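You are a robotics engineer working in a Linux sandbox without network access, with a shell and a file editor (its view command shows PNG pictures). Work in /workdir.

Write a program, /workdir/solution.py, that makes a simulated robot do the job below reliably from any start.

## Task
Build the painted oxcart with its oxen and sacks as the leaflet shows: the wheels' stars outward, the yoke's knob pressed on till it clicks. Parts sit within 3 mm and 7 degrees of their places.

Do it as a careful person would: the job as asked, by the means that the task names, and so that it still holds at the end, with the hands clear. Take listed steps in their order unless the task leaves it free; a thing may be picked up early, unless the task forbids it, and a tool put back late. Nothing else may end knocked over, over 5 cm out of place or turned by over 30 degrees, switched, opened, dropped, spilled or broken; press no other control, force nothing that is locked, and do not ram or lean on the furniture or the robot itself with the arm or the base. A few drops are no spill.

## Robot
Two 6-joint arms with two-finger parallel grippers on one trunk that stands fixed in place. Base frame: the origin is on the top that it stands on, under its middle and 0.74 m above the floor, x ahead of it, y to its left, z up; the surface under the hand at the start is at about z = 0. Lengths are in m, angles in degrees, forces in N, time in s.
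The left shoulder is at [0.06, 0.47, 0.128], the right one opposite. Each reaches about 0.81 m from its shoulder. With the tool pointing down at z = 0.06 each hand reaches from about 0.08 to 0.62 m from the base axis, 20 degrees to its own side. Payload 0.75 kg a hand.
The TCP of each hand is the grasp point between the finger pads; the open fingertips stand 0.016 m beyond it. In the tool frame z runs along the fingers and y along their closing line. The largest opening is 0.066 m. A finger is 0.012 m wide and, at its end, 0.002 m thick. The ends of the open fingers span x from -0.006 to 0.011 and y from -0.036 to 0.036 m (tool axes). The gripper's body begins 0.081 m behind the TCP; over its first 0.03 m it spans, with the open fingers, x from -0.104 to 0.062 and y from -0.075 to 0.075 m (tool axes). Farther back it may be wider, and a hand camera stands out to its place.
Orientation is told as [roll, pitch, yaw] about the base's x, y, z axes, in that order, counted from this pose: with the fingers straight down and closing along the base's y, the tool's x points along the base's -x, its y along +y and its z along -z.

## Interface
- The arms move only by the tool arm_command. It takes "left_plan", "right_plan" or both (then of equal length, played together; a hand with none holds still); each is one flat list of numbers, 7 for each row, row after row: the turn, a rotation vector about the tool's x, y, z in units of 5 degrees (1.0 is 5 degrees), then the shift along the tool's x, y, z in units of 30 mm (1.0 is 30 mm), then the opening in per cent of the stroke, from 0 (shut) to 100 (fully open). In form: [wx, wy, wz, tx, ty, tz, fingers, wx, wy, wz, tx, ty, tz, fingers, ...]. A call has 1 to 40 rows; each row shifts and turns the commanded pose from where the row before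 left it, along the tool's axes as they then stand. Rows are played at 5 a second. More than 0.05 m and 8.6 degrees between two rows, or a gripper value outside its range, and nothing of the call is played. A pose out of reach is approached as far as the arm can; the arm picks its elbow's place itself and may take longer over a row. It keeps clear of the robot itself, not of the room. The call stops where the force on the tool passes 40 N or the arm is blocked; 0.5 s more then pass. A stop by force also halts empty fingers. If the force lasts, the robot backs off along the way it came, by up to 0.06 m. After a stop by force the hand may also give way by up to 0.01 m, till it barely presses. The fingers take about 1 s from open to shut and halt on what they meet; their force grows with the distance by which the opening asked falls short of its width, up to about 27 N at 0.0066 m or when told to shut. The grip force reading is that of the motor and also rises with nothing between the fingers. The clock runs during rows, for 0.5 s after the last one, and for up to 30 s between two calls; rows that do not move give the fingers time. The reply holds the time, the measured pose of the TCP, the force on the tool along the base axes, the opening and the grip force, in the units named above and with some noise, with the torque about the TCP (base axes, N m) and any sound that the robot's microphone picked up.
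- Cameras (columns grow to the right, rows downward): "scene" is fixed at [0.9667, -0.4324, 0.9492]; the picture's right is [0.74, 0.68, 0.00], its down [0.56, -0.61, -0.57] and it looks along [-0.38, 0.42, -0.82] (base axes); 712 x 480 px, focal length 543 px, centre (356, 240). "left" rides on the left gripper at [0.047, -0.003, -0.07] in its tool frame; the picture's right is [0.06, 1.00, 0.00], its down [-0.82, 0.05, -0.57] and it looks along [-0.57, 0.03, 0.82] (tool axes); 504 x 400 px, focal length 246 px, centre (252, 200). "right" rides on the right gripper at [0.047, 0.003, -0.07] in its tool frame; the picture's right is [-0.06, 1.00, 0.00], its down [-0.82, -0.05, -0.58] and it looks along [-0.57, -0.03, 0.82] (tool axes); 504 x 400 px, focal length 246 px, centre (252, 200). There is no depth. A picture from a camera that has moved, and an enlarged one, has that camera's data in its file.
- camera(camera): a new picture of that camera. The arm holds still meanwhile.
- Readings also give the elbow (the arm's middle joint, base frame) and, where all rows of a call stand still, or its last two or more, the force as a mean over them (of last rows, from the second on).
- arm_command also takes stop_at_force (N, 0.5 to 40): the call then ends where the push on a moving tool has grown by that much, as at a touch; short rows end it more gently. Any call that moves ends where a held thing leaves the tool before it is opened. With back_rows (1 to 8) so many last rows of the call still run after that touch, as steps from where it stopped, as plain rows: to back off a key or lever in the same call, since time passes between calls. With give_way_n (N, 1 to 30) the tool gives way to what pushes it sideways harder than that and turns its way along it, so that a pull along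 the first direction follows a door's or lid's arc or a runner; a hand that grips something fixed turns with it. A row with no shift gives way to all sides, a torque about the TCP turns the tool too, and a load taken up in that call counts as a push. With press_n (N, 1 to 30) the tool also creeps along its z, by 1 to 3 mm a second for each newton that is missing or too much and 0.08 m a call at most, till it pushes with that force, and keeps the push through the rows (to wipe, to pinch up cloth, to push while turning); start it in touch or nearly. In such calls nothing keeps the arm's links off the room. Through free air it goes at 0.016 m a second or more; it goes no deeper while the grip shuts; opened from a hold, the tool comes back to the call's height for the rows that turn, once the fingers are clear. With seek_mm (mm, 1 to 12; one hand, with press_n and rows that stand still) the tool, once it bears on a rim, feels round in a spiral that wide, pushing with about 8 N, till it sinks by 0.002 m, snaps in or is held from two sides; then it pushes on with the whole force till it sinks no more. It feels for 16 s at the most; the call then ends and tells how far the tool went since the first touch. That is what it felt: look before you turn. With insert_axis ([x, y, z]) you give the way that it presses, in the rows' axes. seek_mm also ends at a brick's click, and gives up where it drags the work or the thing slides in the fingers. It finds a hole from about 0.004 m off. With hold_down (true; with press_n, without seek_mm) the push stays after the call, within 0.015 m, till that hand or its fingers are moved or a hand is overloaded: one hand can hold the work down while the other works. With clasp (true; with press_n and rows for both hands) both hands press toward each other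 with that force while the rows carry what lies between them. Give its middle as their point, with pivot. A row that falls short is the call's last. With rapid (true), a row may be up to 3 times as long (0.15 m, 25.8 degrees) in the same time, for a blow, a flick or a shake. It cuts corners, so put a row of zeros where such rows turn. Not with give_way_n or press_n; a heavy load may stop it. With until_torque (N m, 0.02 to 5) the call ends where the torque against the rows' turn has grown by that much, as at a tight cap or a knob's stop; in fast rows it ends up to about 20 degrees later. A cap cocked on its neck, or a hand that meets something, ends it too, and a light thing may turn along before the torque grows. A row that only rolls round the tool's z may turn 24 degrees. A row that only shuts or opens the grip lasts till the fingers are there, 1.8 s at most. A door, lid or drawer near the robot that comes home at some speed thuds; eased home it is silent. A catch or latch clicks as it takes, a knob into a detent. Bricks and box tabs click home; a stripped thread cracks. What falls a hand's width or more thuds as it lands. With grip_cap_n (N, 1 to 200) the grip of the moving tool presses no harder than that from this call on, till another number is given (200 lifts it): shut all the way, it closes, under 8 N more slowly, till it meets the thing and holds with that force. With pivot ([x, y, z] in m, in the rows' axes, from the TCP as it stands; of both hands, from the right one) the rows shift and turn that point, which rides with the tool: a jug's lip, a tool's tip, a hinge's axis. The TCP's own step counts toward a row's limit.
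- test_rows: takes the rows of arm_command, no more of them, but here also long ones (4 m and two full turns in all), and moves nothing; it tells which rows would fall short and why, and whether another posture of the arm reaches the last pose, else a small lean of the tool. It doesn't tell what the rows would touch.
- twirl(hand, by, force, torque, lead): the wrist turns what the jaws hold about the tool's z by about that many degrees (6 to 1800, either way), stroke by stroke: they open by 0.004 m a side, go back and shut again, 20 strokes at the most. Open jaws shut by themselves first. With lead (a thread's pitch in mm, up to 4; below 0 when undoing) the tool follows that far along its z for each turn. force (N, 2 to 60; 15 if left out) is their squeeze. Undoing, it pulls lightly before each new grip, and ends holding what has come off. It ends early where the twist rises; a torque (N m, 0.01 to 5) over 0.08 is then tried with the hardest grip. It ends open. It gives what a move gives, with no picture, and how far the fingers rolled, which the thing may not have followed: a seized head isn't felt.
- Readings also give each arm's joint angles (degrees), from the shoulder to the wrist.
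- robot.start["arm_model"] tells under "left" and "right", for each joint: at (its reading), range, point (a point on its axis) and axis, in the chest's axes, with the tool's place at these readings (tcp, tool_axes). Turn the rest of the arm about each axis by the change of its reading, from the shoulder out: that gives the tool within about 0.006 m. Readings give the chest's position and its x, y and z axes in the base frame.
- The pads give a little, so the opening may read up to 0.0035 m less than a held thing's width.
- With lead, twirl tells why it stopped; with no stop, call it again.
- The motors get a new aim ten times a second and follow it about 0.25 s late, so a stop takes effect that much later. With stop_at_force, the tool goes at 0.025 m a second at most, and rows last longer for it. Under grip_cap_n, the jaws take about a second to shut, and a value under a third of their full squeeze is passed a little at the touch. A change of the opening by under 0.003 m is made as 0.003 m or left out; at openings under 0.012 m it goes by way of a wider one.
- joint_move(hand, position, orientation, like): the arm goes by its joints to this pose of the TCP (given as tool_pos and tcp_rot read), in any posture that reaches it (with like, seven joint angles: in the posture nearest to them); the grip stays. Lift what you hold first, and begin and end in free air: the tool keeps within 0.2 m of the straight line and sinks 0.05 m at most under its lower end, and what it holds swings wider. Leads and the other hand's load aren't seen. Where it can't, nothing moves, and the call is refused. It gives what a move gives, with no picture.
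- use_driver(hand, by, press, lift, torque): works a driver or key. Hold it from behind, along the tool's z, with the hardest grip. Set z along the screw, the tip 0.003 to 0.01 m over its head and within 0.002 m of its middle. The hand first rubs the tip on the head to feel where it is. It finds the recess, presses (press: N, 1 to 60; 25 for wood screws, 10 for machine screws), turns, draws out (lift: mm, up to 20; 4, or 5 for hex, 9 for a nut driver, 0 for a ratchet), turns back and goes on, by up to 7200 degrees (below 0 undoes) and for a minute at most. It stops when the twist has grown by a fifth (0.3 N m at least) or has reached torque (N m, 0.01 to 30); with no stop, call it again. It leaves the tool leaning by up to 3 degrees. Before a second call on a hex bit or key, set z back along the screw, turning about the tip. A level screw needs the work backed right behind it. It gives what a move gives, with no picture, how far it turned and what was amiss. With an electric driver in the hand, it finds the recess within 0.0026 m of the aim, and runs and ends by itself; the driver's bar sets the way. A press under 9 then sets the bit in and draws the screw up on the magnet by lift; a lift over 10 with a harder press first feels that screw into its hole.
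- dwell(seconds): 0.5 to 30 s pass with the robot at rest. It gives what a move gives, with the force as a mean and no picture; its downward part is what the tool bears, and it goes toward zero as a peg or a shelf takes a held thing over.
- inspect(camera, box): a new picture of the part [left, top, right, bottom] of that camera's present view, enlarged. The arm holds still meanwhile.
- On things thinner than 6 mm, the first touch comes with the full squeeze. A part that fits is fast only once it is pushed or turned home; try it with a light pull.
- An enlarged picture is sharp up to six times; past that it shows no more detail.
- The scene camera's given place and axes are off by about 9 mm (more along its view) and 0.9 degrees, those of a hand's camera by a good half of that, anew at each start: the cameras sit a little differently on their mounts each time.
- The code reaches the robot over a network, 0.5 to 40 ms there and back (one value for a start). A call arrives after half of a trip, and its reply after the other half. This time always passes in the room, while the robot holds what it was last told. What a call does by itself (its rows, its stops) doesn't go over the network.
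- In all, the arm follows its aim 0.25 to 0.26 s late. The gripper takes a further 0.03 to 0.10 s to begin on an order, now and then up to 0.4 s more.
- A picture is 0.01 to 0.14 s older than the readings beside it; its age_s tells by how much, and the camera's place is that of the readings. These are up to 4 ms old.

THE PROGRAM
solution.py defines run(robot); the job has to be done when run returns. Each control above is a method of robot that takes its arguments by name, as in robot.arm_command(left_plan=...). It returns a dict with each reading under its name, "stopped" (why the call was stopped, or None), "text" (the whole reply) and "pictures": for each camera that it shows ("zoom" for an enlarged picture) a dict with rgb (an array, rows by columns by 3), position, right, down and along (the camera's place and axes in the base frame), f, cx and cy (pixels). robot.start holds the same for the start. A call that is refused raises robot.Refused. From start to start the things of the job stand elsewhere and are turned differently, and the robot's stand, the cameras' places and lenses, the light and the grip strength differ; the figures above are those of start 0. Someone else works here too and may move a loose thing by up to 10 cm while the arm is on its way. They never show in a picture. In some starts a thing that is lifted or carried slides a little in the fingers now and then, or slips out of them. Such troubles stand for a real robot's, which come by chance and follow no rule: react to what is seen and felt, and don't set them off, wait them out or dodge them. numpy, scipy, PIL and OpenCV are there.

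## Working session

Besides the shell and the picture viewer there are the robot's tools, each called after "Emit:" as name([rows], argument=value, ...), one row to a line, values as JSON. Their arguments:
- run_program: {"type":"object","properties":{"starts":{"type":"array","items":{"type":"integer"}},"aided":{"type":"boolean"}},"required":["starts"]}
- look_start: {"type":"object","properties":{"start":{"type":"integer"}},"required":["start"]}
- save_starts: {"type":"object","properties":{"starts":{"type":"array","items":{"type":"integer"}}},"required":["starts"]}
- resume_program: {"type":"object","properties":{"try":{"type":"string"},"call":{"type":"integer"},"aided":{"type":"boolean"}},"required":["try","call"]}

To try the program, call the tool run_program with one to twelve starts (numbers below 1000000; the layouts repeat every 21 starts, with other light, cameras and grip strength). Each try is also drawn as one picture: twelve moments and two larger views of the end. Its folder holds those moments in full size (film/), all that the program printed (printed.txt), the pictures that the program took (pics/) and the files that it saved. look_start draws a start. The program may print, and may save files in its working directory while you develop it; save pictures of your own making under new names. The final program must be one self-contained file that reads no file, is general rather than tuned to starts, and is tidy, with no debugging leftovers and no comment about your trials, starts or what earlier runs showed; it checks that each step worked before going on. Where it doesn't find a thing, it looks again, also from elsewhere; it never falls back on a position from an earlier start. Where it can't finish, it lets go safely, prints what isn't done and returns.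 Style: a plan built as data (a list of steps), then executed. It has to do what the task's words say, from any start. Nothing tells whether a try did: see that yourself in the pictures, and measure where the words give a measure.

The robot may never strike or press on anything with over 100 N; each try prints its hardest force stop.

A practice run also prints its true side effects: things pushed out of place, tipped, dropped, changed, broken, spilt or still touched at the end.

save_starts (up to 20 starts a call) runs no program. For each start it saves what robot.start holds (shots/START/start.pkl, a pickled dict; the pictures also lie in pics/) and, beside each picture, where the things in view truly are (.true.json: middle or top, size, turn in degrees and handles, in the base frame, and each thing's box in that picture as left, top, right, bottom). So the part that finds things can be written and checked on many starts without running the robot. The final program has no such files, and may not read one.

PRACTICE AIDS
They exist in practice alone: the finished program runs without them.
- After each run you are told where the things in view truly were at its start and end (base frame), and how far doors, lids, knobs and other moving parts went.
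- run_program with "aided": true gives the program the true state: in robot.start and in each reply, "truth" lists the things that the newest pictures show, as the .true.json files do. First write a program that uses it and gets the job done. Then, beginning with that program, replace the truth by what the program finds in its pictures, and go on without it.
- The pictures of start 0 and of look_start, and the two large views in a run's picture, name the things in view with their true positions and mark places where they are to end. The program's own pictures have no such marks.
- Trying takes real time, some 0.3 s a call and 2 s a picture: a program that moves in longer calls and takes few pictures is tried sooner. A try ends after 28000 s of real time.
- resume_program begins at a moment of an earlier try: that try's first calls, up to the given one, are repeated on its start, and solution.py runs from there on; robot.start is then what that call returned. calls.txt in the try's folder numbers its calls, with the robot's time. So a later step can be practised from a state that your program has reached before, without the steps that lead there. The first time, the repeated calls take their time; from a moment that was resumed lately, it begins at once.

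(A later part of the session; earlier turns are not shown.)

```bash
cd /workdir && cat src/h_shop.py
```

```text
# ---------------------------------------------------------------- what stands where

ON_TABLE = spread(0.01, 0.01, 10, 30, 30, 0.01)
FREE = spread(4, 4, 6, 5, 5, 2)
PANELS = ("side", "gate")
RACKED = ("wheel", "stake", *PANELS)
SNUG = ("linchpin", "stake", "yoke", *PANELS)
LOOSE_KINDS = ("white ox", "black ox", "yoke", "sack", "sack", "linchpin", "linchpin", "knob")
# Where a hand's camera is pointed, on its own side, to cover the table.
SEARCH_SPOTS = ((0.45, 0.36), (0.48, 0.14), (0.6, 0.34), (0.45, 0.52), (0.34, 0.12))


class Workshop:
    """The arms, the cameras and a model of the things on the table, kept true by looking."""

    def __init__(self, robot):
        self.robot, shots = robot, robot.start["pictures"]
        self.arms = {hand: Arm(robot, hand) for hand in SIDE}
        self.scene = Frame(camera_pose(shots["scene"]))
        self.views = {hand: Picture(shots[hand], arm.eye) for hand, arm in self.arms.items()}
        self.views["scene"] = Picture(shots["scene"], self.scene)
        self.bed, self.leaflet, self.floors, self.things, self.lost = Body("bed"), Body("leaflet"), [], [], []
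        self.homes, self.false_finds, self.vain_searches = {}, [], 0

    def around(self, *without):
        return [body for body in self.things if body not in without]

    def in_sight(self, *without):
        """All that may hide something: the things, the arms, and the deep shade in the closed cart."""
        closed = sum(body.kind in PANELS and body.carrier is self.bed for body in self.things) == 4
        return (self.around(*without) + [body for arm in self.arms.values() for body in arm.bodies]
                + [Body("shade", pose(), self.bed)] * closed)

    def loose_parts(self):
        return [body for body in self.things if KINDS[body.kind].holds and body.carrier is None]

    def other(self, arm):
        return self.arms[OTHER[arm.hand]]

    def leaflet_shift(self):
        """How far the leaflet's foot and middle are from where they stood."""
        spots = [0 * EX, -0.125 * EX]
        return carry(self.leaflet.pose, spots) - carry(self.homes[self.leaflet], spots)

    def shoot(self, camera, centre=None, radius=None):
        """A new picture: the whole view, or enlarged round a point."""
        view = self.views[camera]
        if centre is None:
            return Picture(self.robot.camera(camera=camera)["pictures"][camera], view.eye)
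        pixel, depth = view.project(centre)
        half = view.size / 2 * np.clip(2 * radius * view.f / max(depth, 0.02) / view.size[1], 1 / 6, 0.9)
        pixel = np.clip(pixel, half + 0.01, view.size - half - 0.01)
        reply = self.robot.inspect(camera=camera, box=np.r_[pixel - half, pixel + half].tolist())
        return Picture(reply["pictures"]["zoom"], view.eye)

    # -- getting about

    def go(self, arm, q, gain):
        arm.follow(route(arm, q, self.around(arm.held) + self.other(arm).bodies), gain)
        distance, angle = gap_between(arm.tool.pose, arm.tool_at(q))
        if distance > 0.012 or angle > 3 * DEG: note("! journey miss", distance / MM, angle / DEG, (arm.q - q) / DEG, arm.bias / DEG)  # dev
        if distance > 0.025 or angle > 6 * DEG:
            arm.start_afresh()
            raise Trouble(f"the {arm.hand} arm didn't get where it was sent")

    def travel(self, arm, tool):
        if not self.other(arm).held:
            self.park(self.other(arm))
        self.go(arm, arm.path_through([tool])[0], 0.3)

    def park(self, *arms):
        for arm in arms:
            rest = np.array([15 * SIDE[arm.hand], -25, 5, 0, 105, 0]) * DEG
            if norm(arm.q - rest) > 10 * DEG:
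                self.go(arm, rest, 0)

    # -- finding

    def may_be_propped(self, part):
        return self.vain_searches > 0 or part.kind in OXEN and part.kind in dict(self.false_finds)

    def spot(self, body, camera, whole, spots=None):
        """Look closely where the body may be; returns how sure the best find is, and its pose."""
        others, best, propped = self.in_sight(body), (0.0, None), body in self.lost and self.may_be_propped(body)
        for place in spots or likely_spots(whole, body, others, 5):
            pictures = [self.shoot(name, place, 1.6 * body.shape.radius) for name in dict.fromkeys((camera, "scene"))]
            quality, found = identify(pictures, body, place, others, self.floors, propped)
            quality *= (0.6 if camera == "scene" else 0.8) ** sum(
                kind == body.kind and norm(place - middle) < 0.015 + body.shape.radius / 2
                for kind, middle in self.false_finds)
            best = max(best, (quality, found), key=lambda find: find[0])
            if best[0] > 0.55:
                break
        note("spot", body.kind, camera, round(best[0], 2))  # dev
        return best

    def find_fixture(self, body, whole, near):
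        spots = [spot for spot in likely_spots(whole, body, self.in_sight(body), 4) if norm(spot - near) < 0.25]
        quality, place = self.spot(body, "scene", whole, [near, *spots])
        if quality < 0.1:
            raise Trouble(f"the {body.kind} isn't to be seen")
        body.pose = flat_pose(*place[:2, 3], 0, yaw_of(place))
        self.things = self.around(body) + [body]
        fit([(whole, body)], {body: ON_TABLE}, self.in_sight(), (20, 12, 8, 5))
        return body

    def survey(self):
        """Find the bed, the trays and all parts, and set the scene camera right by them."""
        self.things, self.floors, self.lost, whole = [], [], [], self.shoot("scene")
        camera = {self.scene: spread(0.7, 0.7, 0.7, 10, 10, 10)}
        centre = self.find_fixture(self.bed, whole, np.r_[TABLE.mean(0), 0.05]).pose[:3, 3]
        fit([(whole, self.bed)], {self.bed: ON_TABLE, **camera}, self.in_sight(), (15, 10, 6, 4))
        full = [self.find_fixture(Body(f"full {hand} tray"), whole, centre + [0, 0.3 * side, 0.05])
                for hand, side in SIDE.items()]
        loose = {**dict.fromkeys(self.things, ON_TABLE), **camera}
        fit(self.sights([whole], self.things), loose, self.in_sight(), (15, 10, 6, 4))
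        trays = [Body(hand + " tray", tray.pose) for hand, tray in zip(SIDE, full)]
        racked = [Body(kind, place, tray) for side, tray in zip(SIDE.values(), trays)
                  for kind, place in racked_parts(-side)]
        self.floors, self.things = [self.bed, *trays], [self.bed, *trays, *racked]
        loose = {**dict.fromkeys(self.floors, ON_TABLE), **camera}
        pictures = [self.shoot("scene", body.middle, 0.8 * body.shape.radius) for body in self.floors]
        fit(self.sights(pictures, self.things), loose, self.in_sight(), (12, 8, 5, 3, 2, 1))
        for part in racked:
            part.ride_on(None)
        self.find_fixture(self.leaflet, whole, centre + [-0.33, 0, 0.135])
        self.follow_fixtures()

    def regain(self, part, place):
        part.pose = place
        self.lost.remove(part)
        self.things.append(part)

    def seek_lost(self, camera):
        whole, found = self.shoot(camera), []
        for part in list(self.lost):
            quality, place = self.spot(part, camera, whole)
            if quality > (0.22 if camera == "scene" else 0.33):
                self.regain(part, place)
                found.append(part)
        for part in sorted(found, key=lambda part: part.middle[1]):
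            self.confirm(part)

    def confirm(self, part, *guesses):
        """Check a find from a second side; it may turn out to lie otherwise, or not to be there."""
        for arm in sorted(self.arms.values(), key=lambda arm: norm(arm.shoulder - part.middle)):
            if not arm.held and self.view(arm, part.middle, 0.17 + part.shape.radius):
                break
        else:
            return
        self.look(arm)
        pictures = [self.shoot(camera, part.middle, 1.6 * part.shape.radius) for camera in (arm.hand, "scene")]
        afresh = identify(pictures, part, part.middle, self.in_sight(part), self.floors, self.may_be_propped(part))[1]
        tries = []
        for place in (part.pose, *guesses, afresh):
            if place is not None:
                part.pose = place
                result = fit(self.sights(pictures, [part]), {part: FREE}, self.in_sight(), (6, 4, 2.5, 1.5))
                tries.append((result.merit(part), result.share([part], arm.eye), part.pose))
        note("confirmed", part.kind, np.array([t[:2] for t in tries]).ravel())  # dev
        part.pose = max(tries, key=lambda t: t[0])[2]
        if max(t[1] for t in tries) < (0.5 if part.kind in ("linchpin", "knob") else 0.22):
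            self.lose(part)

    def search(self):
        """Look for the lost parts in the seats they were at, from above, and with the hands' cameras all round."""
        self.follow_fixtures()
        for part, step in itertools.product(list(self.lost), PLAN):
            last, seat = part.pose, self.bed.pose @ step.place
            if part in self.lost and part.kind == step.kind and gap_between(last, seat)[0] < step.depth + 0.012:
                self.regain(part, seat)
                self.confirm(part, last)
        if self.lost:
            self.park(*self.arms.values())
            self.seek_lost("scene")
        last_seen = [part.middle[:2] for part in self.lost if part.middle[0] > TABLE[0, 0]]
        stops = [(arm, spot) for spot in last_seen for arm in self.arms.values()]
        stops += [(arm, (x, y * SIDE[hand])) for x, y in SEARCH_SPOTS for hand, arm in self.arms.items()]
        for arm, spot in stops:
            if self.lost and not arm.held and self.view(arm, np.r_[spot, 0.02], 0.3, self.vain_searches % 4 / 6):
                self.look(arm)
                self.seek_lost(arm.hand)
        self.vain_searches, self.false_finds = self.vain_searches + 1 if self.lost else 0, []

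    def lose(self, part):
        note("! lost", part.kind)  # dev
        for arm in self.arms.values():
            arm.held = None if arm.held is part else arm.held
        part.ride_on(None)
        self.things.remove(part)
        self.lost.append(part)
        self.false_finds.append((part.kind, part.middle))

    def missing(self, part, picture):
        """Whether a picture that should show the part doesn't."""
        trial = Body(part.kind, part.pose)
        agreeing, expected = fit([(picture, trial)], {trial: FREE}, self.in_sight(part), (4, 2)).count([trial])
        return agreeing < (0.3 * expected - 3 if part.carrier is None else 0.2 * expected - 6)

    def follow_fixtures(self):
        """Find the bed, the trays and the leaflet anew; returns a picture of each."""
        fixtures = (*self.floors, self.leaflet)
        pictures = [self.overview(body) for body in fixtures]
        for body, picture in zip(fixtures, pictures):
            if not self.track(body, picture):
                self.park(*self.arms.values())
                if not self.track(body, self.overview(body)):
                    self.track(self.find_fixture(body, self.shoot("scene"), body.middle), self.overview(body))
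        return pictures

    def review(self):
        """Check that everything still stands where it is thought to, and look for what doesn't."""
        pictures, count = self.follow_fixtures(), len(self.lost)
        for part in [body for body in self.things if KINDS[body.kind].holds and body.carrier in (None, self.bed)]:
            showing = [picture for picture in pictures if picture.shows(picture.project(part.middle)[0], 20)]
            if all(self.missing(part, picture) for picture in showing):
                if self.missing(part, self.shoot("scene", part.middle, 1.3 * part.shape.radius)):
                    self.lose(part)
        if len(self.lost) > count:
            self.search()

    # -- measuring

    @staticmethod
    def sights(pictures, bodies):
        return [(picture, body) for picture in pictures for body in bodies if picture.may_show(body)]

    def mount_camera(self, arm):
        """Measure how the hand's camera sits by the fingers' outlines."""
        sights = []
        for opening in (0.014, 0.036, STROKE):
            arm.grip(opening)
            picture = self.shoot(arm.hand)
            sights += [(picture, Body(finger.kind, finger.local, arm.tool)) for finger in arm.fingers]
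        given, tries = arm.eye.local, []
        for ahead in (0, -10 * MM, 10 * MM):
            arm.eye.local = given @ pose(ahead * EZ)
            result = fit(sights, {arm.eye: spread(0.4, 0.4, 0.4, 8, 8, 8)}, [], (8, 6, 4, 3, 2, 1, 0.6))
            tries.append((result.share([finger for _, finger in sights]), arm.eye.local))
        arm.eye.local = max(tries, key=lambda t: t[0])[1]
        note("mount", arm.hand, max(t[0] for t in tries), arm.eye.local[:3, 3] / MM)  # dev

    def overview(self, floor):
        return self.shoot("scene", floor.middle, 0.75 * floor.shape.radius)

    def track(self, floor, picture):
        """Follow the bed, a tray or the leaflet if it has slid a little; returns whether it was seen."""
        believed, tries = floor.pose, []
        for reaches in ((3, 2, 1), (12, 8, 5, 3, 2, 1), (28, 20, 12, 8, 5, 3, 2, 1)):
            floor.pose = believed
            result = fit([(picture, floor)], {floor: ON_TABLE}, self.in_sight(), reaches)
            tries.append((result.share([floor]), floor.pose))
            if tries[-1][0] > (0.85 if floor is self.leaflet else 0.7):
                break
        share, floor.pose = max(tries, key=lambda t: t[0])
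        if len(tries) > 1: note("track", floor.kind, np.array([t[0] for t in tries]), twist_between(believed, floor.pose)[2:5] / TWIST_UNITS[2:5])  # dev
        return share > 0.42

    def seen_at(self, tray, point):
        """Where a new picture shows this point of a tray, which may have been tipped."""
        trial = Body(tray.kind, tray.pose)
        fit([(self.overview(tray), trial)], {trial: spread(2, 2, 1, 2, 2, 6)}, self.in_sight(tray), (12, 8, 5, 3, 1.5))
        return carry(trial.pose @ inv(tray.pose), point)

    def look(self, arm, part=None, doubt=FREE):
        """Measure the tool, the bed and a part together, from the hand's camera and the scene camera."""
        floor = min(self.floors, key=lambda body: norm(body.middle - carry(arm.eye.pose, 0.1 * EZ)))
        pictures = [self.overview(floor), self.shoot(arm.hand)]
        if part:
            cameras = ("scene", arm.hand) if part.shape.radius < 0.04 else ("scene",)
            pictures += [self.shoot(camera, part.middle, part.shape.radius + 0.012) for camera in cameras]
        if not self.track(floor, pictures[0]):
            raise Trouble(f"the {floor.kind} has been moved")
        loose = {arm.tool: arm.expect(), **dict.fromkeys(self.floors, spread(0.01, 0.01, 0.3, 1, 1, 0.01))}
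        marks = [body for body in self.around(part)
                 if body in self.floors or body.carrier is self.bed and body.kind in SNUG]
        if np.trace(loose[arm.tool][:3, :3]) > (2.5 * DEG) ** 2:
            self.get_bearings(arm, pictures[1], loose[arm.tool])
        reach = max(4, 2.5 * np.sqrt(np.diag(loose[arm.tool]) @ [0.02, 0.02, 0.02, 1, 1, 1]) / MM)
        sights = self.sights(pictures, marks) + self.sights(pictures[::2], arm.fingers)
        if part:
            sights, loose[part], before = sights + self.sights(pictures, [part]), doubt, part.local
        result = fit(sights, loose, self.in_sight(), [r for r in (14, 9, 6, 4, 2.5, 1.5, 0.8) if r <= reach])
        if part:
            slipped = part is arm.held and np.dot(mismatch(part.kind, before, part.local), (1, 0.02)) > 1.5 * MM
            if slipped or min(result.credit(part, eye) for eye in (arm.eye, self.scene)) < 0.7:
                self.catch_up(arm, part, pictures, Frame(before, part.carrier).pose)
                result = fit(sights, loose, self.in_sight(), (1.5, 0.8))
            if part.kind == "sack":
                self.steady(part, before if part is arm.held else pose())
            part.local = nearest_twin(part.kind, part.local, before)
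        show(self, arm, pictures, marks, [part] if part else [], result)  # dev
        if result.share(marks + [part], arm.eye) > 0.3:
            arm.learn(result.covariance[arm.tool])
        arm.tool.pose = arm.tool_at(arm.q)
        return result

    def steady(self, sack, attitude):
        """The cart's shade hides how a sack leans: keep its middle as seen, and its attitude as given."""
        foot, middle = carry(inv(self.bed.pose) @ sack.pose, [5 * MM * EZ]), sack.shape.middle
        if SHAPES["shade"].clearance(foot, MM)[0] < 0 and mismatch("sack", attitude, sack.local)[1] < 8 * DEG:
            sack.local = shifted(attitude, carry(sack.local, middle) - carry(attitude, middle))

    def catch_up(self, arm, part, pictures, before):
        """Choose between a part that has stayed, one that was followed, and one that has turned or slid farther."""
        pivot = arm.tool.pose @ pose(PINCH) if part is arm.held else pose(part.middle, rot(EX * np.pi / 2))
        changes = [pose(rotation=rot(EY * angle * DEG)) for angle in (0, 12, -12, 26, -26, 45, -45, 70, -70, 180)]
        changes += [pose(8 * MM * s * axis) for s in BOTH for axis in (EX, EZ)]
        tries = []
        for part.pose in [before, part.pose] + [pivot @ change @ inv(pivot) @ before for change in changes]:
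            reaches = (7, 4, 2.5, 1.5) if len(tries) > 1 else (1.5, 1.5)
            result = fit(self.sights(pictures, [part]), {part: spread(6, 6, 6, 5, 5, 5)}, self.in_sight(), reaches)
            head_start = (0.15 * result.count([part])[0] + 10 - min(result.merit(part), 0)) * max(1 - len(tries) / 2, 0)
            turned = min(mismatch(part.kind, before, part.pose)[1] / DEG, 40)
            tries.append((result.merit(part) + head_start - 0.6 * turned, part.pose))
        note("catch up", np.array([t[0] for t in tries]).round())  # dev
        part.pose = max(tries, key=lambda t: t[0])[1]

    def get_bearings(self, arm, picture, doubt):
        """Bring a tool that may be degrees off roughly in line with its camera's picture."""
        believed, axes, tries = arm.tool.pose, arm.eye.pose[:3, :2], []
        marks = [body for body in self.things if body.kind != "leaflet"]
        for turn in itertools.product((0, -4, 4), repeat=2):
            arm.tool.pose = nudged(believed, np.r_[axes @ turn * DEG, 0, 0, 0])
            result = fit(self.sights([picture], marks), {arm.tool: doubt}, self.in_sight(), (20, 14, 9, 6, 3))
            tries.append((result.share(marks), arm.tool.pose))
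            if tries[-1][0] > 0.55:
                break
        note("bearings", np.array([t[0] for t in tries]))  # dev
        arm.tool.pose = max(tries, key=lambda t: t[0])[1]

    def view(self, arm, point, distance=0.2, choice=0):
        """Carry the hand's camera to where it sees the point; choice 0 is the easiest place and 1 the hardest."""
        tools = viewpoints(arm, point, distance, self.things)
        if len(tools):
            self.park(self.other(arm))
            arm.opening = STROKE
            self.travel(arm, tools[int(choice * (len(tools) - 1))])
        return len(tools) > 0

    def calibrate(self, arm):
        """Learn the arm's errors from looks at its tray and at the bed."""
        tray = next(body for body in self.floors if body.kind.startswith(arm.hand))
        deck = carry(self.bed.pose, np.array([AXLE_X, 0, DECK_TOP]) * MM)
        racks = carry(tray.pose, [0.05, -0.03 * SIDE[arm.hand], 0.06])
        stops = ((racks, 0.24, 0), (deck, 0.2, 0), (racks, 0.2, 0.3), (deck, 0.16, 0.3), (deck, 0.16, 0.6))
        for number, (point, distance, choice) in enumerate(stops):
            seen = self.view(arm, point, distance, choice)
            if number == 0:
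                self.mount_camera(arm)
            if seen:
                try:
                    self.look(arm)
                except Trouble:
                    self.review()

    def prepare(self):
        for arm in self.arms.values():
            arm.glide(shifted(arm.tool.pose, EZ * max(0.0, 0.31 - arm.tool.pose[2, 3])), 0.03, 0)
            self.park(arm)
        self.survey()
        for arm in self.arms.values():
            self.calibrate(arm)
        self.review()
        self.homes = {body: body.pose for body in (*self.floors, self.leaflet)}
        self.lost += [Body(kind, pose()) for kind in LOOSE_KINDS]
        self.search()
```

```bash
cd /workdir && cat src/e_find.py && cat L.py && cat tmp/t24.py
```

```text
# ---------------------------------------------------------------- finding things

TABLE = np.array([[0.24, -0.62], [0.78, 0.66]])


def shrunk(picture, scale):
    size = np.maximum((picture.size * min(scale, 1)).round().astype(int), 8)
    scale = size / picture.size
    cx, cy = (picture.centre + 0.5) * scale
    rgb = cv2.resize(picture.rgb, tuple(size.tolist()), interpolation=cv2.INTER_AREA)
    return Picture({"rgb": rgb, "f": picture.f * scale.mean(), "cx": cx, "cy": cy}, picture.eye)


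def drawn(picture, bodies, low, high):
    """The paints and depths that the bodies would show in this part of the picture."""
    grid = np.stack(np.meshgrid(np.arange(low[0], high[0]), np.arange(low[1], high[1])), -1)
    depth, _, paint, _ = picture.cast(grid.reshape(-1, 2), bodies)
    return paint.reshape(grid.shape[:2]), depth.reshape(grid.shape[:2])


def claimed(known, paint):
    """Where the things that are already known may account for this paint."""
    return ndimage.binary_dilation(np.isin(known, [paint, "pattern", "star", "page", "finger", "robot"]))


def tones(rgb):
    """Brightness and two tints, each in steps that can just be told apart."""
    light = np.log(rgb + 16.0)
    return np.dstack([light[..., 1], light[..., :2] - light[..., 1:]]) / [0.15, 0.06, 0.08]


def unlike_felt(rgb, felt):
    """The felt passes for white; this is 0 where a pixel has the colour of a wide stretch of it, else up to 1."""
    if felt.sum() < 800:
        return 1.0
    off = (tones(rgb) - np.median(tones(rgb)[felt], 0)) * [0.45, 2, 0]
    return (1 - np.exp(-np.sum(off ** 2, -1))) ** 2


class Evidence:
    """For each pixel of a shrunk picture, how much it speaks for each paint of a body."""

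    def __init__(self, picture, body, others, pixels=24):
        depth = picture.project(body.middle)[1]
        self.body, self.picture = body, shrunk(picture, pixels * depth / (picture.f * body.shape.radius))
        known, known_depth = drawn(self.picture, others, (0, 0), self.picture.size)
        self.hidden = known_depth < depth - body.shape.radius / 2
        feature, self.maps = features(self.picture.rgb), {}
        for paint in set(body.shape.paints) & set(PAINTS) - {"hole"}:
            like = likeness(feature, paint) * unlike_felt(self.picture.rgb, (known == "felt") & (paint == "white"))
            weight = np.log((like + 0.1) / (max(like.mean(), 0.2) + 0.1))
            weight = np.where(claimed(known, paint), np.minimum(weight, 0), weight) * ~self.hidden
            self.maps[paint] = weight.astype(np.float32)

    def best_shift(self, place, span):
        """Slide the body's image by up to span pixels: summed evidence, its mean and the shift."""
        trial = Body(self.body.kind, place)
        corners = self.picture.project(carry(place, trial.shape.points))[0]
        corners = np.clip(corners, -span - 2, self.picture.size + span + 2)
        low, high = np.floor(corners.min(0)).astype(int), np.ceil(corners.max(0)).astype(int) + 1
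        paints = drawn(self.picture, [trial], low, high)[0]
        window = np.float32([[1, 0, span - low[0]], [0, 1, span - low[1]]])
        size = tuple((high - low + 2 * span).tolist())
        total = sum(cv2.matchTemplate(cv2.warpAffine(weight, window, size), np.float32(paints == paint), cv2.TM_CCORR)
                    for paint, weight in self.maps.items())
        _, score, _, at = cv2.minMaxLoc(total)
        free = cv2.warpAffine(np.float32(~self.hidden), window, size)[at[1]:, at[0]:][:len(paints), :paints.shape[1]]
        return score, score / (5 + (np.isin(paints, list(self.maps)) * free).sum()), np.array(at) - span

    def slide(self, place, span):
        """The pose slid level to where its image fits best, and the evidence for it."""
        score, _, shift = self.best_shift(place, span)
        middle, origin = carry(place, self.body.shape.middle), self.picture.eye.pose[:3, 3]
        ray = self.picture.rays(self.picture.project(middle)[0] + shift)
        return score, shifted(place, origin + ray * (middle[2] - origin[2]) / ray[2] - middle)


def floor_height(points, floors):
    """Height of the table, tray, plate or deck under each point."""
    height = np.zeros(np.shape(points)[:-1])
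    for body in floors:
        local = carry(inv(body.pose), points)[..., :2]
        for low, high in zip(body.shape.lows, body.shape.highs):
            if (high - low)[:2].min() > 0.08:
                over = ((local > low[:2]) & (local < high[:2])).all(-1) & (points[..., 2] > high[2])
                height = np.maximum(height, over * high[2])
    return height


def rest_rotations(kind, step):
    """Each way that a kind of thing may lie, at each heading that looks different."""
    for number, down in enumerate(KINDS[kind].rests):
        lying = Rotation.align_vectors([-EZ], [unit(down)])[0].as_matrix()
        fold = KINDS[kind].fold if abs(down[2]) == 1 else 1
        for yaw in np.arange(0, 360 / fold, step) if fold else [0]:
            yield number, rot(EZ * yaw * DEG) @ lying


def resting_on_ray(shape, rotation, origin, ray, floors):
    """The pose of a thing that lies on some floor with its middle on this ray."""
    half = (rotation @ shape.middle)[2] - (shape.points @ rotation[2]).min()
    for level in (DECK_TOP, PLATE_TOP, FELT_TOP, 0):
        middle = origin + ray * (level * MM + half - origin[2]) / ray[2]
        if floor_height(middle, floors) > (level - 1) * MM:
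            break
    return pose(middle - rotation @ shape.middle, rotation)


def commonness(rgb, region):
    """For each pixel, how many pixels of the region have nearly its colour."""
    tone = (tones(rgb) + [0, 48, 48]).astype(int) @ [10000, 100, 1]
    return np.bincount(tone[region], minlength=tone.max() + 1)[tone]


def likely_spots(picture, body, others, count):
    """Points over the table where patches of the body's telling paint are left unexplained."""
    paint, origin = KINDS[body.kind].paint, picture.eye.pose[:3, 3]
    known = drawn(picture, others, (0, 0), picture.size)[0]
    rays = picture.rays(np.stack(np.meshgrid(*map(np.arange, picture.size)), -1))
    height = min(body.shape.middle[2], 0.04) + FELT_TOP * MM
    depth = (height - origin[2]) / np.minimum(rays[..., 2], -0.05)
    spots = origin + rays * depth[..., None]
    inside = ((spots[..., :2] > TABLE[0]) & (spots[..., :2] < TABLE[1])).all(-1)
    if not inside.any():
        return
    size = min(body.shape.radius, 0.12) * picture.f / np.median(depth[inside])
    like = likeness(features(picture.rgb), paint) * (inside & ~claimed(known, paint))
    like = like / (1 + commonness(picture.rgb, inside) / size ** 2)
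    like = cv2.GaussianBlur(np.float32(like), None, max(size / 4, 1.0))
    for _ in range(count):
        _, peak, _, at = cv2.minMaxLoc(like)
        if peak < 0.04:
            return
        yield spots[at[1], at[0]]
        cv2.circle(like, at, int(size) + 3, 0, -1)


def in_plain_view(picture, body, others):
    """1 if most of the body's outline shows, down to 0 if it is all hidden."""
    showing, whole = (outline(picture, body, bodies) for bodies in (others, []))
    return min(1, len(showing[0]) / (0.6 * len(whole[0]) + 1)) if whole else 0


def identify(pictures, body, spot, others, floors, propped=False):
    """Try each way that the body may lie near a spot; returns how well the best fits the pictures, and its pose.

    A body that is propped up by something may be turned any way at all.
    """
    picture, origin, turns = pictures[0], pictures[0].eye.pose[:3, 3], list(rest_rotations(body.kind, 12))
    if propped:
        turns += [(None, turn) for turn in Rotation.random(1500, random_state=0).as_matrix()]
    trials = [(rest, resting_on_ray(body.shape, turn, origin, spot - origin, floors)) for rest, turn in turns]
    trial = Body(body.kind, trials[0][1])
    evidence = Evidence(picture, trial, others)
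    ranked = sorted(((*evidence.slide(place, 26), rest) for rest, place in trials), key=lambda t: -t[0])
    chosen, results, reach = [], [(0.0, 0.0, None)], np.clip(body.shape.radius / MM / 8, 2, 16)

    def fitted(place):
        trial.pose, lean = place, 6 if floors else 1
        loose, sights = {trial: spread(lean, lean, 15, 20, 20, 3)}, [(each, trial) for each in pictures]
        for scale in (1, 0.7, 0.4):
            result = fit(sights, loose, others, (reach * scale, reach * scale * 0.6))
        agree = result.share([trial]) * in_plain_view(picture, trial, others)
        total, mean, _ = evidence.best_shift(trial.pose, 0)
        return total * agree, agree * min(mean, 0.8) / 0.8, trial.pose

    for score, place, rest in ranked:
        rivals = [other for other, other_rest in chosen if other_rest == rest]
        if score > 0.6 * ranked[0][0] > 0 and len(rivals) < 4 and all(
                mismatch(body.kind, place, other)[1] > 40 * DEG for other in rivals):
            chosen.append((place, rest))
    for place, _ in chosen[:8]:
        place = evidence.slide(place, 4)[1]
        ray = carry(place, body.shape.middle) - origin
        results.append(fitted(resting_on_ray(body.shape, place[:3, :3], origin, ray, floors)))
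    middle = pose(body.shape.middle)
    for angle, axis in itertools.product((20, -20, 10, -10), (EX, EY, EZ)):
        _, quality, place = max(results, key=lambda t: t[0])
        if propped and 0.12 < quality < 0.7:
            results.append(fitted(place @ middle @ pose(rotation=rot(axis * angle * DEG)) @ inv(middle)))
    return max(results, key=lambda t: t[0])[1:]
import os;os.environ['OMP_NUM_THREADS']=os.environ['OPENBLAS_NUM_THREADS']='1'
import sys;sys.path.insert(0,'/workdir')
from dev import save,sheet,glob,json,loadpic
from build import build
open('/workdir/tmp/_all.py','w').write(build());exec(compile(build(),'/workdir/tmp/_all.py','exec'))
def R(n,s):return glob.glob(f'/workdir/runs/{int(n):03d}_*start{s}')[0]
def lookpic(run,k,which=(0,1,2,3),h=400):
    shop,arm,P,marks,parts,tr=load(f'{run}/look{int(k):03d}.pkl')
    o=[overlay(P[i],shop.things+arm.fingers,shop.in_sight()) for i in which if i<len(P)]
    return [i[40:440,104:608] if i.shape[0]==480 else i for i in o]
def wire(p,bodies,g=.55):
    im=(255*(p.rgb/255.)**g).astype(np.uint8)
    for b in bodies:
        for e in b.shape.edges:
            u=p.project(carry(b.pose,e[:6].reshape(2,3)))[0].round().astype(int);cv2.line(im,tuple(u[0].tolist()),tuple(u[1].tolist()),(0,255,255),1)
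    return im
class Fake:
    def __init__(s,n):s.start=pickle.load(open(f'/workdir/shots/{n}/start.pkl','rb'))
    def camera(s,camera):return s.start
    def inspect(s,camera,box):
        p=dict(s.start['pictures'][camera]);h,w=p['rgb'].shape[:2];k=w/(box[2]-box[0])
        p.update(rgb=cv2.warpAffine(np.asarray(p['rgb']),np.array([[k,0,(.5-box[0])*k-.5],[0,k,(.5-box[1])*k-.5]]),(w,h),flags=cv2.INTER_CUBIC),f=p['f']*k,cx=(p['cx']-box[0])*k,cy=(p['cy']-box[1])*k)
        q=shrunk(Picture(p,None),1.5/k);p.update(rgb=q.rgb,f=q.f,cx=q.centre[0]+.5,cy=q.centre[1]+.5);return {'pictures':{'zoom':p}}
def picfile(run,call):
    n=[int(l.split()[0]) for l in open(run+'/calls.txt') if l.split()[-1] in('camera','inspect')]
    fs=sorted([f for f in glob.glob(run+'/pics/*.png') if '/000_' not in f],key=lambda f:int(f.split('/')[-1].split('_')[0]))
    assert len(n)==len(fs),(len(n),len(fs));return loadpic(fs[n.index(call)])
def votes(P,b,bodies,k=2,box=None,g=.6):
    im=cv2.resize((255*(P.rgb/255.)**g).astype(np.uint8),None,fx=k,fy=k,interpolation=cv2.INTER_CUBIC)
    s=outline(P,b,bodies)
    if s is not None and len(s[0])>2:
        off,sure=find_edges(P,*s,1.5*MM);u,d=P.project(s[0]);noise=np.hypot(.5,.15*MM*P.f/d)
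        for p,o,su,n in zip(((u+.5)*k-.5).round().astype(int),off,sure,noise):
            cv2.circle(im,tuple(p.tolist()),1,(0,255,0) if su>.1 and abs(o)<3*n else (255,0,255) if su>.1 else (0,0,255),-1)
    if box:
        c=np.clip(P.project(b.middle)[0]*k,box,np.array(im.shape[1::-1])-box).astype(int);im=im[c[1]-box:c[1]+box,c[0]-box:c[0]+box]
    return im
import L
from L import *
keep=L.unlike_felt
for n in sys.argv[1:]:
    f=Fake(n);shop=Workshop(f)
    try:shop.survey()
    except Exception as e:print(n,'survey',e);continue
    tr=json.load(open(glob.glob(f'shots/{n}/pics/*scene*.true.json')[0]));tr=tr if isinstance(tr,list) else tr['things']
    c=[t['centre'] for t in tr if t['name']=='white ox'];o=[]
    for L.unlike_felt in (lambda a,b:1,keep):
        ox=Body('white ox',pose());q,pl=shop.spot(ox,'scene',shop.shoot('scene'))
        o.append('%.2f %s %d'%(q,round(norm(carry(pl,ox.shape.middle)-c[0])/MM) if c else '?',yaw_of(pl)/DEG))
    print(n,*o,sep=' | ',flush=True)
```

View /workdir/runs/051_start165/pics/007_scene.png

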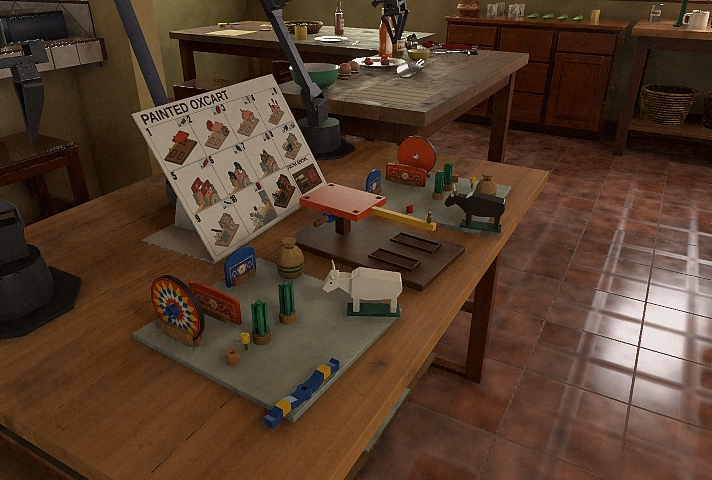

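View /workdir/runs/051_start165/pics/008_zoom.png

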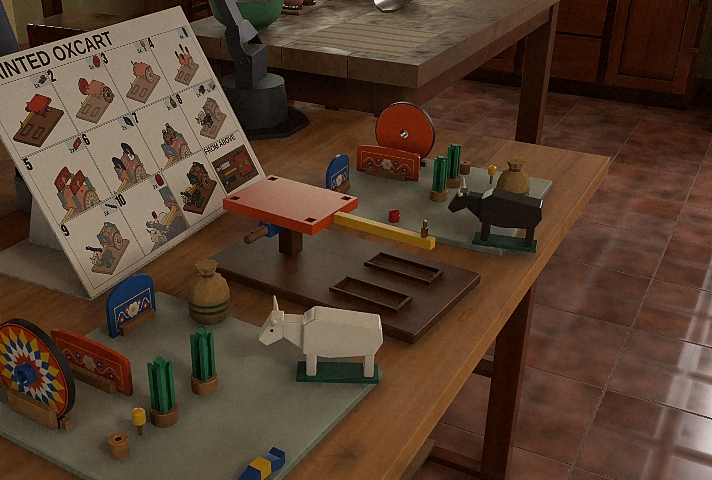

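```bash
cd /workdir && cat src/d_see.py && sed -n 1,60p src/b_shape.py
```

```text
# ---------------------------------------------------------------- pictures

def camera_pose(shot):
    axes = np.stack([shot["right"], shot["down"], shot["along"]], 1)
    return pose(shot["position"], Rotation.from_matrix(axes).as_matrix())


class Picture:
    def __init__(self, shot, eye):
        self.rgb, self.eye, self.f = np.asarray(shot["rgb"]), eye, shot["f"]
        self.centre = np.array([shot["cx"], shot["cy"]]) - 0.5
        self.size = np.array(self.rgb.shape[1::-1])

    def project(self, points):
        local = carry(inv(self.eye.pose), points)
        return self.centre + self.f * local[..., :2] / np.maximum(local[..., 2:], 1e-3), local[..., 2]

    def rays(self, pixels):
        flat = (np.asarray(pixels, float) - self.centre) / self.f
        return np.concatenate([flat, np.ones_like(flat[..., :1])], -1) @ self.eye.pose[:3, :3].T

    def shows(self, pixels, margin=0):
        return ((pixels >= margin) & (pixels <= self.size - 1 - margin)).all(-1)

    def may_show(self, body):
        pixel, depth = self.project(body.middle)
        return depth > 0.01 and self.shows(pixel, -body.shape.radius * self.f / depth)

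    def colours(self, pixels):
        grid = np.ascontiguousarray(pixels, np.float32).reshape(len(pixels), -1, 2)
        got = cv2.remap(self.rgb, grid, None, cv2.INTER_LINEAR, borderMode=cv2.BORDER_REPLICATE)
        return got.reshape(*np.shape(pixels)[:-1], 3).astype(np.float32)

    def cast(self, pixels, bodies):
        """Depth, body number, paint and normal of what the model expects at these pixels."""
        rays = self.rays(pixels)
        depth, which = np.full(len(rays), np.inf), np.full(len(rays), -1)
        paint, normal = np.full(len(rays), "", "U8"), np.zeros((len(rays), 3))
        origin, ways = self.eye.pose[:3, 3], unit(rays)
        for number, body in enumerate(bodies):
            to, r = body.middle - origin, body.pose[:3, :3]
            rows = np.flatnonzero(to @ to - (ways @ to) ** 2 < body.shape.radius ** 2)
            if len(rows) and norm(to) > 0.03:
                d, piece, n = body.shape.cast(carry(inv(body.pose), origin), rays[rows] @ r)
                hit = d < depth[rows]
                rows = rows[hit]
                depth[rows], which[rows], normal[rows] = d[hit], number, n[hit] @ r.T
                paint[rows] = body.shape.paints[piece[hit]]
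        return depth, which, paint, normal


def outline(picture, body, bodies, count=260):
    """Points on the edges of a body that should show: place, outward normal, paints on both sides."""
    e = body.shape.edges
    e = e[np.isin(body.shape.paints[e[:, 12].astype(int)], list(PAINTS))]
    view = carry(inv(body.pose), picture.eye.pose[:3, 3]) - e[:, :3]
    front_a, front_b = (e[:, 6:9] * view).sum(1) > 0, (e[:, 9:12] * view).sum(1) > 0
    e = e[(front_a != front_b) | (front_a & ((e[:, 6:9] * e[:, 9:12]).sum(1) < 0.5))]
    a, b = carry(body.pose, e[:, :3]), carry(body.pose, e[:, 3:6])
    lengths = np.r_[0, np.cumsum(norm(np.cross(b - a, unit(a - picture.eye.pose[:3, 3]))))]
    along = (np.arange(count * 12) + 0.5) / (count * 12) * lengths[-1]
    k = np.searchsorted(lengths, along) - 1
    points = a[k] + (b - a)[k] * ((along - lengths[k]) / np.diff(lengths)[k])[:, None]
    pixels, depth = picture.project(points)
    keep = np.flatnonzero(picture.shows(pixels, 5) & (depth > 0.02))
    if len(keep) < 3:
        return None
    spacing = lengths[-1] / (count * 12) * picture.f / np.median(depth[keep])
    keep = keep[::max(1, len(keep) // count, int(2 / spacing))]
    points, pixels, depth, k = points[keep], pixels[keep], depth[keep], k[keep]
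    tangent = unit(picture.project(points + 1e-4 * unit(b - a)[k])[0] - pixels)
    normals = tangent[:, ::-1] * [1, -1]
    bodies = [body] + [other for other in bodies if other is not body]
    n = len(points)
    sides = picture.cast(np.vstack([pixels - normals * 0.05, pixels + normals * 0.05,
                                    pixels - normals * 2.5, pixels + normals * 2.5]), bodies)
    d, which, paint, facing = (v.reshape(4, n, *v.shape[1:]) for v in sides)
    own = body.shape.paints[e[k, 12].astype(int)]
    mine = (which[:2] == 0) & (paint[:2] == own) & (np.abs(d[:2] - depth) < 0.6 * MM)
    inner, rows = np.where(mine[0], 0, 1), np.arange(n)
    outer = 1 - inner
    normals[inner == 1] *= -1
    flat = ((facing[0] * facing[1]).sum(1) > 0.7) | (own == "finger")
    keep = mine.any(0) & (d[:2].min(0) > depth - 0.6 * MM) & ~(flat & (paint[0] == paint[1]))
    keep &= paint[2 + inner, rows] == own
    return points[keep], normals[keep], own[keep], paint[2 + outer, rows][keep]


def find_edges(picture, points, normals, inner, outer, reach):
    """How far along its normal each expected edge truly lies (pixels), and how sure that is."""
    pixels, depth = picture.project(points)
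    span = float(np.clip(reach * picture.f / np.median(depth), 2.5, 150))
    step = max(1.0, span / 40)
    half = int(span / step) + 4
    t = np.arange(-half, half + 1) * step
    across = normals[:, None, ::-1] * [1, -1]
    spots = pixels[:, None] + t[:, None] * normals[:, None]
    colour = sum(picture.colours(spots + s * across) for s in (-1.2, 0, 1.2)) / 3
    colour = ndimage.gaussian_filter1d(colour, 0.7, axis=1)
    slope = norm(np.gradient(np.log(colour + 25), axis=1))
    score = slope ** 2 / (slope ** 2 + 0.05 ** 2) * (slope / (slope + 0.1)) ** 0.5
    for paint in np.unique(inner):
        rows = inner == paint
        feature, rim = features(colour[rows]), "sheen" if paint in ("yellow", "brass") else paint
        behind, ahead = np.roll(likeness(feature, rim), 2, 1), np.roll(likeness(feature, paint), -2, 1)
        same = (outer[rows] == paint)[:, None]
        score[rows] *= behind * np.where(same, ahead, 1 - 0.8 * ahead)
    peak = (slope >= np.roll(slope, 1, 1)) & (slope > np.roll(slope, -1, 1))
    score *= peak * np.exp(-0.5 * (t / span) ** 2) * (np.abs(t) <= span)
    best, rows = np.clip(score.argmax(1), 1, len(t) - 2), np.arange(len(points))
    a, b, c = slope[rows, best - 1], slope[rows, best], slope[rows, best + 1]
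    fine = np.clip(0.5 * (a - c) / np.minimum(a - 2 * b + c, -1e-6), -0.5, 0.5)
    return t[best] + fine * step, score[rows, best]


def fit(sights, loose, bodies, reaches):
    """Move the loose frames till the model's edges lie on those in the pictures.

    sights: (picture, body) pairs; loose: frame -> covariance of its pose; reaches: how far to search (mm).
    Returns for each sight how many edges agree and how many should show, and each frame's covariance.
    """
    slot = {frame: slice(6 * i, 6 * i + 6) for i, frame in enumerate(loose)}
    expected = {frame: Frame(frame.local, frame.carrier) for frame in loose}
    for reach in reaches:
        found = {}
        for picture, body in sights:
            seen = outline(picture, body, bodies)
            if seen is not None and len(seen[0]) >= 3:
                offset, sure = find_edges(picture, *seen, reach * MM)
                target = (picture.project(seen[0])[0] * seen[1]).sum(1) + offset
                found[picture, body] = carry(inv(body.pose), seen[0]), seen[1], target, sure
        for softness in (0.8, 0.5, 0.3, 0.2, 0.2):
            h, g = np.zeros((6 * len(slot),) * 2), np.zeros(6 * len(slot))
            votes = {sight: (0, 0) for sight in sights}
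            for frame, at in slot.items():
                h[at, at] = np.linalg.inv(loose[frame])
                g[at] = h[at, at] @ twist_between(frame.pose, expected[frame].pose)
            for (picture, body), (local, normals, target, sure) in found.items():
                points = carry(body.pose, local)
                pixels, depth = picture.project(points)
                miss = target - (pixels * normals).sum(1)
                zoom = picture.f / np.maximum(depth, 0.02)
                pull = np.c_[normals, -((pixels - picture.centre) * normals).sum(1) / picture.f]
                pull = zoom[:, None] * pull @ picture.eye.pose[:3, :3].T
                noise = np.hypot(0.5, 0.15 * MM * zoom)
                weight = sure / (1 + (miss / np.maximum(noise * 1.5, softness * reach * MM * zoom)) ** 2) ** 2
                weight /= noise ** 2 * (1 + len(miss) / 40)
                j = np.zeros((len(miss), len(g)))
                for frames, sign in ((body.chain(), 1), (picture.eye.chain(), -1)):
                    for frame in slot.keys() & frames:
                        j[:, slot[frame]] += sign * np.c_[np.cross(points - frame.pose[:3, 3], pull), pull]
                h += j.T @ (j * weight[:, None])
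                g += j.T @ (weight * miss)
                votes[picture, body] = np.sum((sure > 0.1) & (np.abs(miss) < 3 * noise)), len(miss)
            change = np.linalg.solve(h, g)
            for frame, at in slot.items():
                frame.pose = nudged(frame.pose, change[at])
    covariance = np.linalg.inv(h)
    return Fit(votes, {frame: covariance[at, at] for frame, at in slot.items()})


class Fit(namedtuple("Fit", "votes covariance")):
    def count(self, bodies, eye=None):
        """How many edges of these bodies agree, and how many should show."""
        return sum((np.array(vote) for (picture, body), vote in self.votes.items()
                    if body in bodies and eye in (None, picture.eye)), np.zeros(2))

    def share(self, bodies, eye=None):
        agreeing, expected = self.count(bodies, eye)
        return agreeing / (expected + 5)

    def merit(self, body):
        return self.count([body]) @ [1, -0.45]

    def credit(self, body, eye=None):
        """Like share, but a body that can't be seen counts as agreeing."""
        agreeing, expected = self.count([body], eye)
        return (agreeing + 12) / (expected + 12)


# ---------------------------------------------------------------- shapes (drawn in mm)

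def box(x0, x1, y0, y1, z0, z1):
    return np.array(list(itertools.product((x0, x1), (y0, y1), (z0, z1))), float)


def bevelled(corners, by):
    inward = by * np.sign(corners.mean(0) - corners)
    return np.vstack([corners + inward * (1 - axis) for axis in np.eye(3)])


def post(x, y, half, z0, z1):
    return box(x - half, x + half, y - half, y + half, z0, z1)


def turned(profile, at=(0, 0, 0), axis=2, sides=24):
    """A solid of revolution from (height, radius) pairs."""
    a = np.arange(sides) * 2 * np.pi / sides
    rings = [np.stack([r * np.cos(a), r * np.sin(a), h + 0 * a], 1) for h, r in profile]
    return np.roll(np.vstack(rings), axis + 1, 1) + at


def sawn(outline, half, y=0):
    """A slab across y from an (x, z) outline."""
    return np.array([(x, y + s * half, z) for x, z in outline for s in (-1, 1)], float)


def mirrored(outline):
    return list(outline) + [(-x, z) for x, z in outline]


class Shape:
    """Painted convex pieces, with what is needed to draw them and to keep clear of them."""

    def __init__(self, pieces):
        self.paints = np.array([paint for paint, _ in pieces])
        self.corners, self.faces, self.triangles, edges = [], [], [], []
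        for index, (_, points) in enumerate(pieces):
            points = points * MM
            hull = ConvexHull(points)
            planes, face = np.unique(hull.equations.round(6) + 0.0, axis=0, return_inverse=True)
            self.corners.append(points[hull.vertices])
            self.faces.append(planes)
            self.triangles.extend(points[hull.simplices])
            for i, k in itertools.product(range(len(face)), range(3)):
                j = hull.neighbors[i, k]
                if i < j and planes[face[i], :3] @ planes[face[j], :3] < 0.9999:
                    a, b = points[np.delete(hull.simplices[i], k)]
                    edges.append(np.r_[a, b, planes[face[i], :3], planes[face[j], :3], index])
        self.edges = np.array(edges)
        self.points = np.vstack(self.corners)
        self.lows = np.array([c.min(0) for c in self.corners])
        self.highs = np.array([c.max(0) for c in self.corners])
        self.middle = (self.points.min(0) + self.points.max(0)) / 2
        self.radius = norm(self.points - self.middle).max()
        self.bounds = box(*np.c_[self.points.min(0), self.points.max(0)].ravel())

    @lru_cache(maxsize=None)
```

```bash
cd /workdir && ls runs/051_start164/pics | sort -n | head -60 | tr '\n' ' '; head -40 runs/051_start164/printed.txt; head -30 runs/051_start164/calls.txt; cat dev.py
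```

```text
000_left.json 000_left.png 000_right.json 000_right.png 000_scene.json 000_scene.png 007_scene.json 007_scene.png 008_zoom.json 008_zoom.png 009_zoom.json 009_zoom.png 010_zoom.json 010_zoom.png 011_zoom.json 011_zoom.png 012_zoom.json 012_zoom.png 013_zoom.json 013_zoom.png 014_zoom.json 014_zoom.png 015_zoom.json 015_zoom.png 016_zoom.json 016_zoom.png 017_zoom.json 017_zoom.png 018_zoom.json 018_zoom.png 022_left.json 022_left.png 024_left.json 024_left.png 026_left.json 026_left.png 027_zoom.json 027_zoom.png 028_left.json 028_left.png 031_zoom.json 031_zoom.png 032_left.json 032_left.png 035_zoom.json 035_zoom.png 036_left.json 036_left.png 039_zoom.json 039_zoom.png 040_left.json 040_left.png 044_zoom.json 044_zoom.png 045_left.json 045_left.png 051_right.json 051_right.png 053_right.json 053_right.png left wheel: the bed can't be followed
left wheel: the bed can't be followed
left wheel: the bed can't be followed
left wheel: the bed can't be followed
left wheel: the wheel isn't where it should be
left wheel: there is no way to move the part
left wheel: there is no way to move the part
left wheel: there is no way to move the part
left wheel: there is no way to move the part
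left wheel: there is no way to move the part
left wheel: there is no way to move the part
left wheel: there is no way to move the part
left wheel: there is no way to move the part
left wheel: there is no way to move the part
left wheel: there is no way to move the part
left wheel: there is no way to move the part
left wheel: there is no way to move the part
left wheel: there is no way to move the part
left wheel: there is no way to move the part
left wheel: there is no way to move the part
left wheel: there is no way to move the part
left wheel: there is no way to move the part
left wheel: there is no way to move the part
left wheel: there is no way to move the part
left wheel: there is no way to move the part
left wheel: there is no way to move the part
left wheel: there is no way to move the part
Not done: left wheel, right wheel, left linchpin, right linchpin, front left stake, front right stake, rear left stake, rear right stake, left side, right side, front gate, rear gate, front sack, rear sack, white ox, black ox, yoke, knob.
1 1.3 s arm_command
2 7.9 s arm_command
3 9.3 s arm_command
4 15.8 s arm_command
5 15.8 s camera
6 16.1 s inspect
7 16.7 s inspect
8 17.3 s inspect
9 17.7 s inspect
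10 17.8 s inspect
11 17.8 s inspect
12 18.9 s inspect
13 19.1 s inspect
14 19.1 s inspect
15 19.1 s inspect
16 19.1 s inspect
17 23.4 s arm_command
18 24.7 s arm_command
19 24.7 s camera
20 25.6 s arm_command
21 25.6 s camera
22 26.7 s arm_command
23 26.7 s camera
24 27.5 s inspect
25 27.5 s camera
26 33.3 s arm_command
27 33.3 s inspect
28 33.3 s camera
29 38.4 s arm_command
30 38.4 s inspect
import json,glob,cv2,numpy as np,os,pickle
def loadpic(f):
    d=json.load(open(f[:-4]+'.json'))
    for k in('position','right','down','along'): d[k]=np.array(d[k])
    d['rgb']=cv2.imread(f)[:,:,::-1].copy(); d['file']=f
    return d
def proj(p,X):
    d=np.array(X,float)-p['position']; z=d@p['along']
    return np.stack([p['cx']+p['f']*(d@p['right'])/z,p['cy']+p['f']*(d@p['down'])/z],-1)
def stitch(run,k=6):
    full=loadpic(sorted(glob.glob(f'{run}/pics/*_scene.png'))[-1])
    S=cv2.resize(full['rgb'],None,fx=k,fy=k,interpolation=cv2.INTER_CUBIC)
    out=dict(full); out.update(f=full['f']*k,cx=full['cx']*k,cy=full['cy']*k)
    for f in sorted(glob.glob(f'{run}/pics/*_zoom.png'))[::-1]:
        z=loadpic(f)
        if np.linalg.norm(z['position']-full['position'])>0.01: continue
        s=out['f']/z['f']
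        M=np.array([[s,0,out['cx']-s*z['cx']+0.5*(s-1)],[0,s,out['cy']-s*z['cy']+0.5*(s-1)]])
        cv2.warpAffine(z['rgb'],M,S.shape[1::-1],dst=S,borderMode=cv2.BORDER_TRANSPARENT)
    out['rgb']=S
    return out
def crop(p,X,r,size=480):
    u=proj(p,X); d=(np.array(X)-p['position'])@p['along']; h=r*p['f']/d
    s=size/(2*h)
    M=np.array([[s,0,size/2-s*u[0]],[0,s,size/2-s*u[1]]])
    return cv2.warpAffine(p['rgb'],M,(size,size),flags=cv2.INTER_CUBIC)
def save(f,rgb,g=1.0):
    if g!=1: rgb=(255*(rgb/255.)**g).astype(np.uint8)
    cv2.imwrite(f,np.ascontiguousarray(rgb[:,:,::-1]))
def sheet(ims,cols):
    h=max(i.shape[0] for i in ims);w=max(i.shape[1] for i in ims)
    rows=(len(ims)+cols-1)//cols
    S=np.zeros((rows*h,cols*w,3),np.uint8)
    for k,i in enumerate(ims): S[k//cols*h:k//cols*h+i.shape[0],k%cols*w:k%cols*w+i.shape[1]]=i
    return S
def ray(p,u):
    d=p['along']+(u[0]-p['cx'])/p['f']*p['right']+(u[1]-p['cy'])/p['f']*p['down']; return d
def back(p,u,T,axis,val):
    Ti=np.linalg.inv(T); o=Ti[:3,:3]@p['position']+Ti[:3,3]; d=Ti[:3,:3]@ray(p,u)
    return np.round((o+d*(val/1000-o[axis])/d[axis])*1000,1)
def fp(x,y,z,yaw):
    c,s=np.cos(np.radians(yaw)),np.sin(np.radians(yaw)); return np.array([[c,-s,0,x],[s,c,0,y],[0,0,1,z],[0,0,0,1]])
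```

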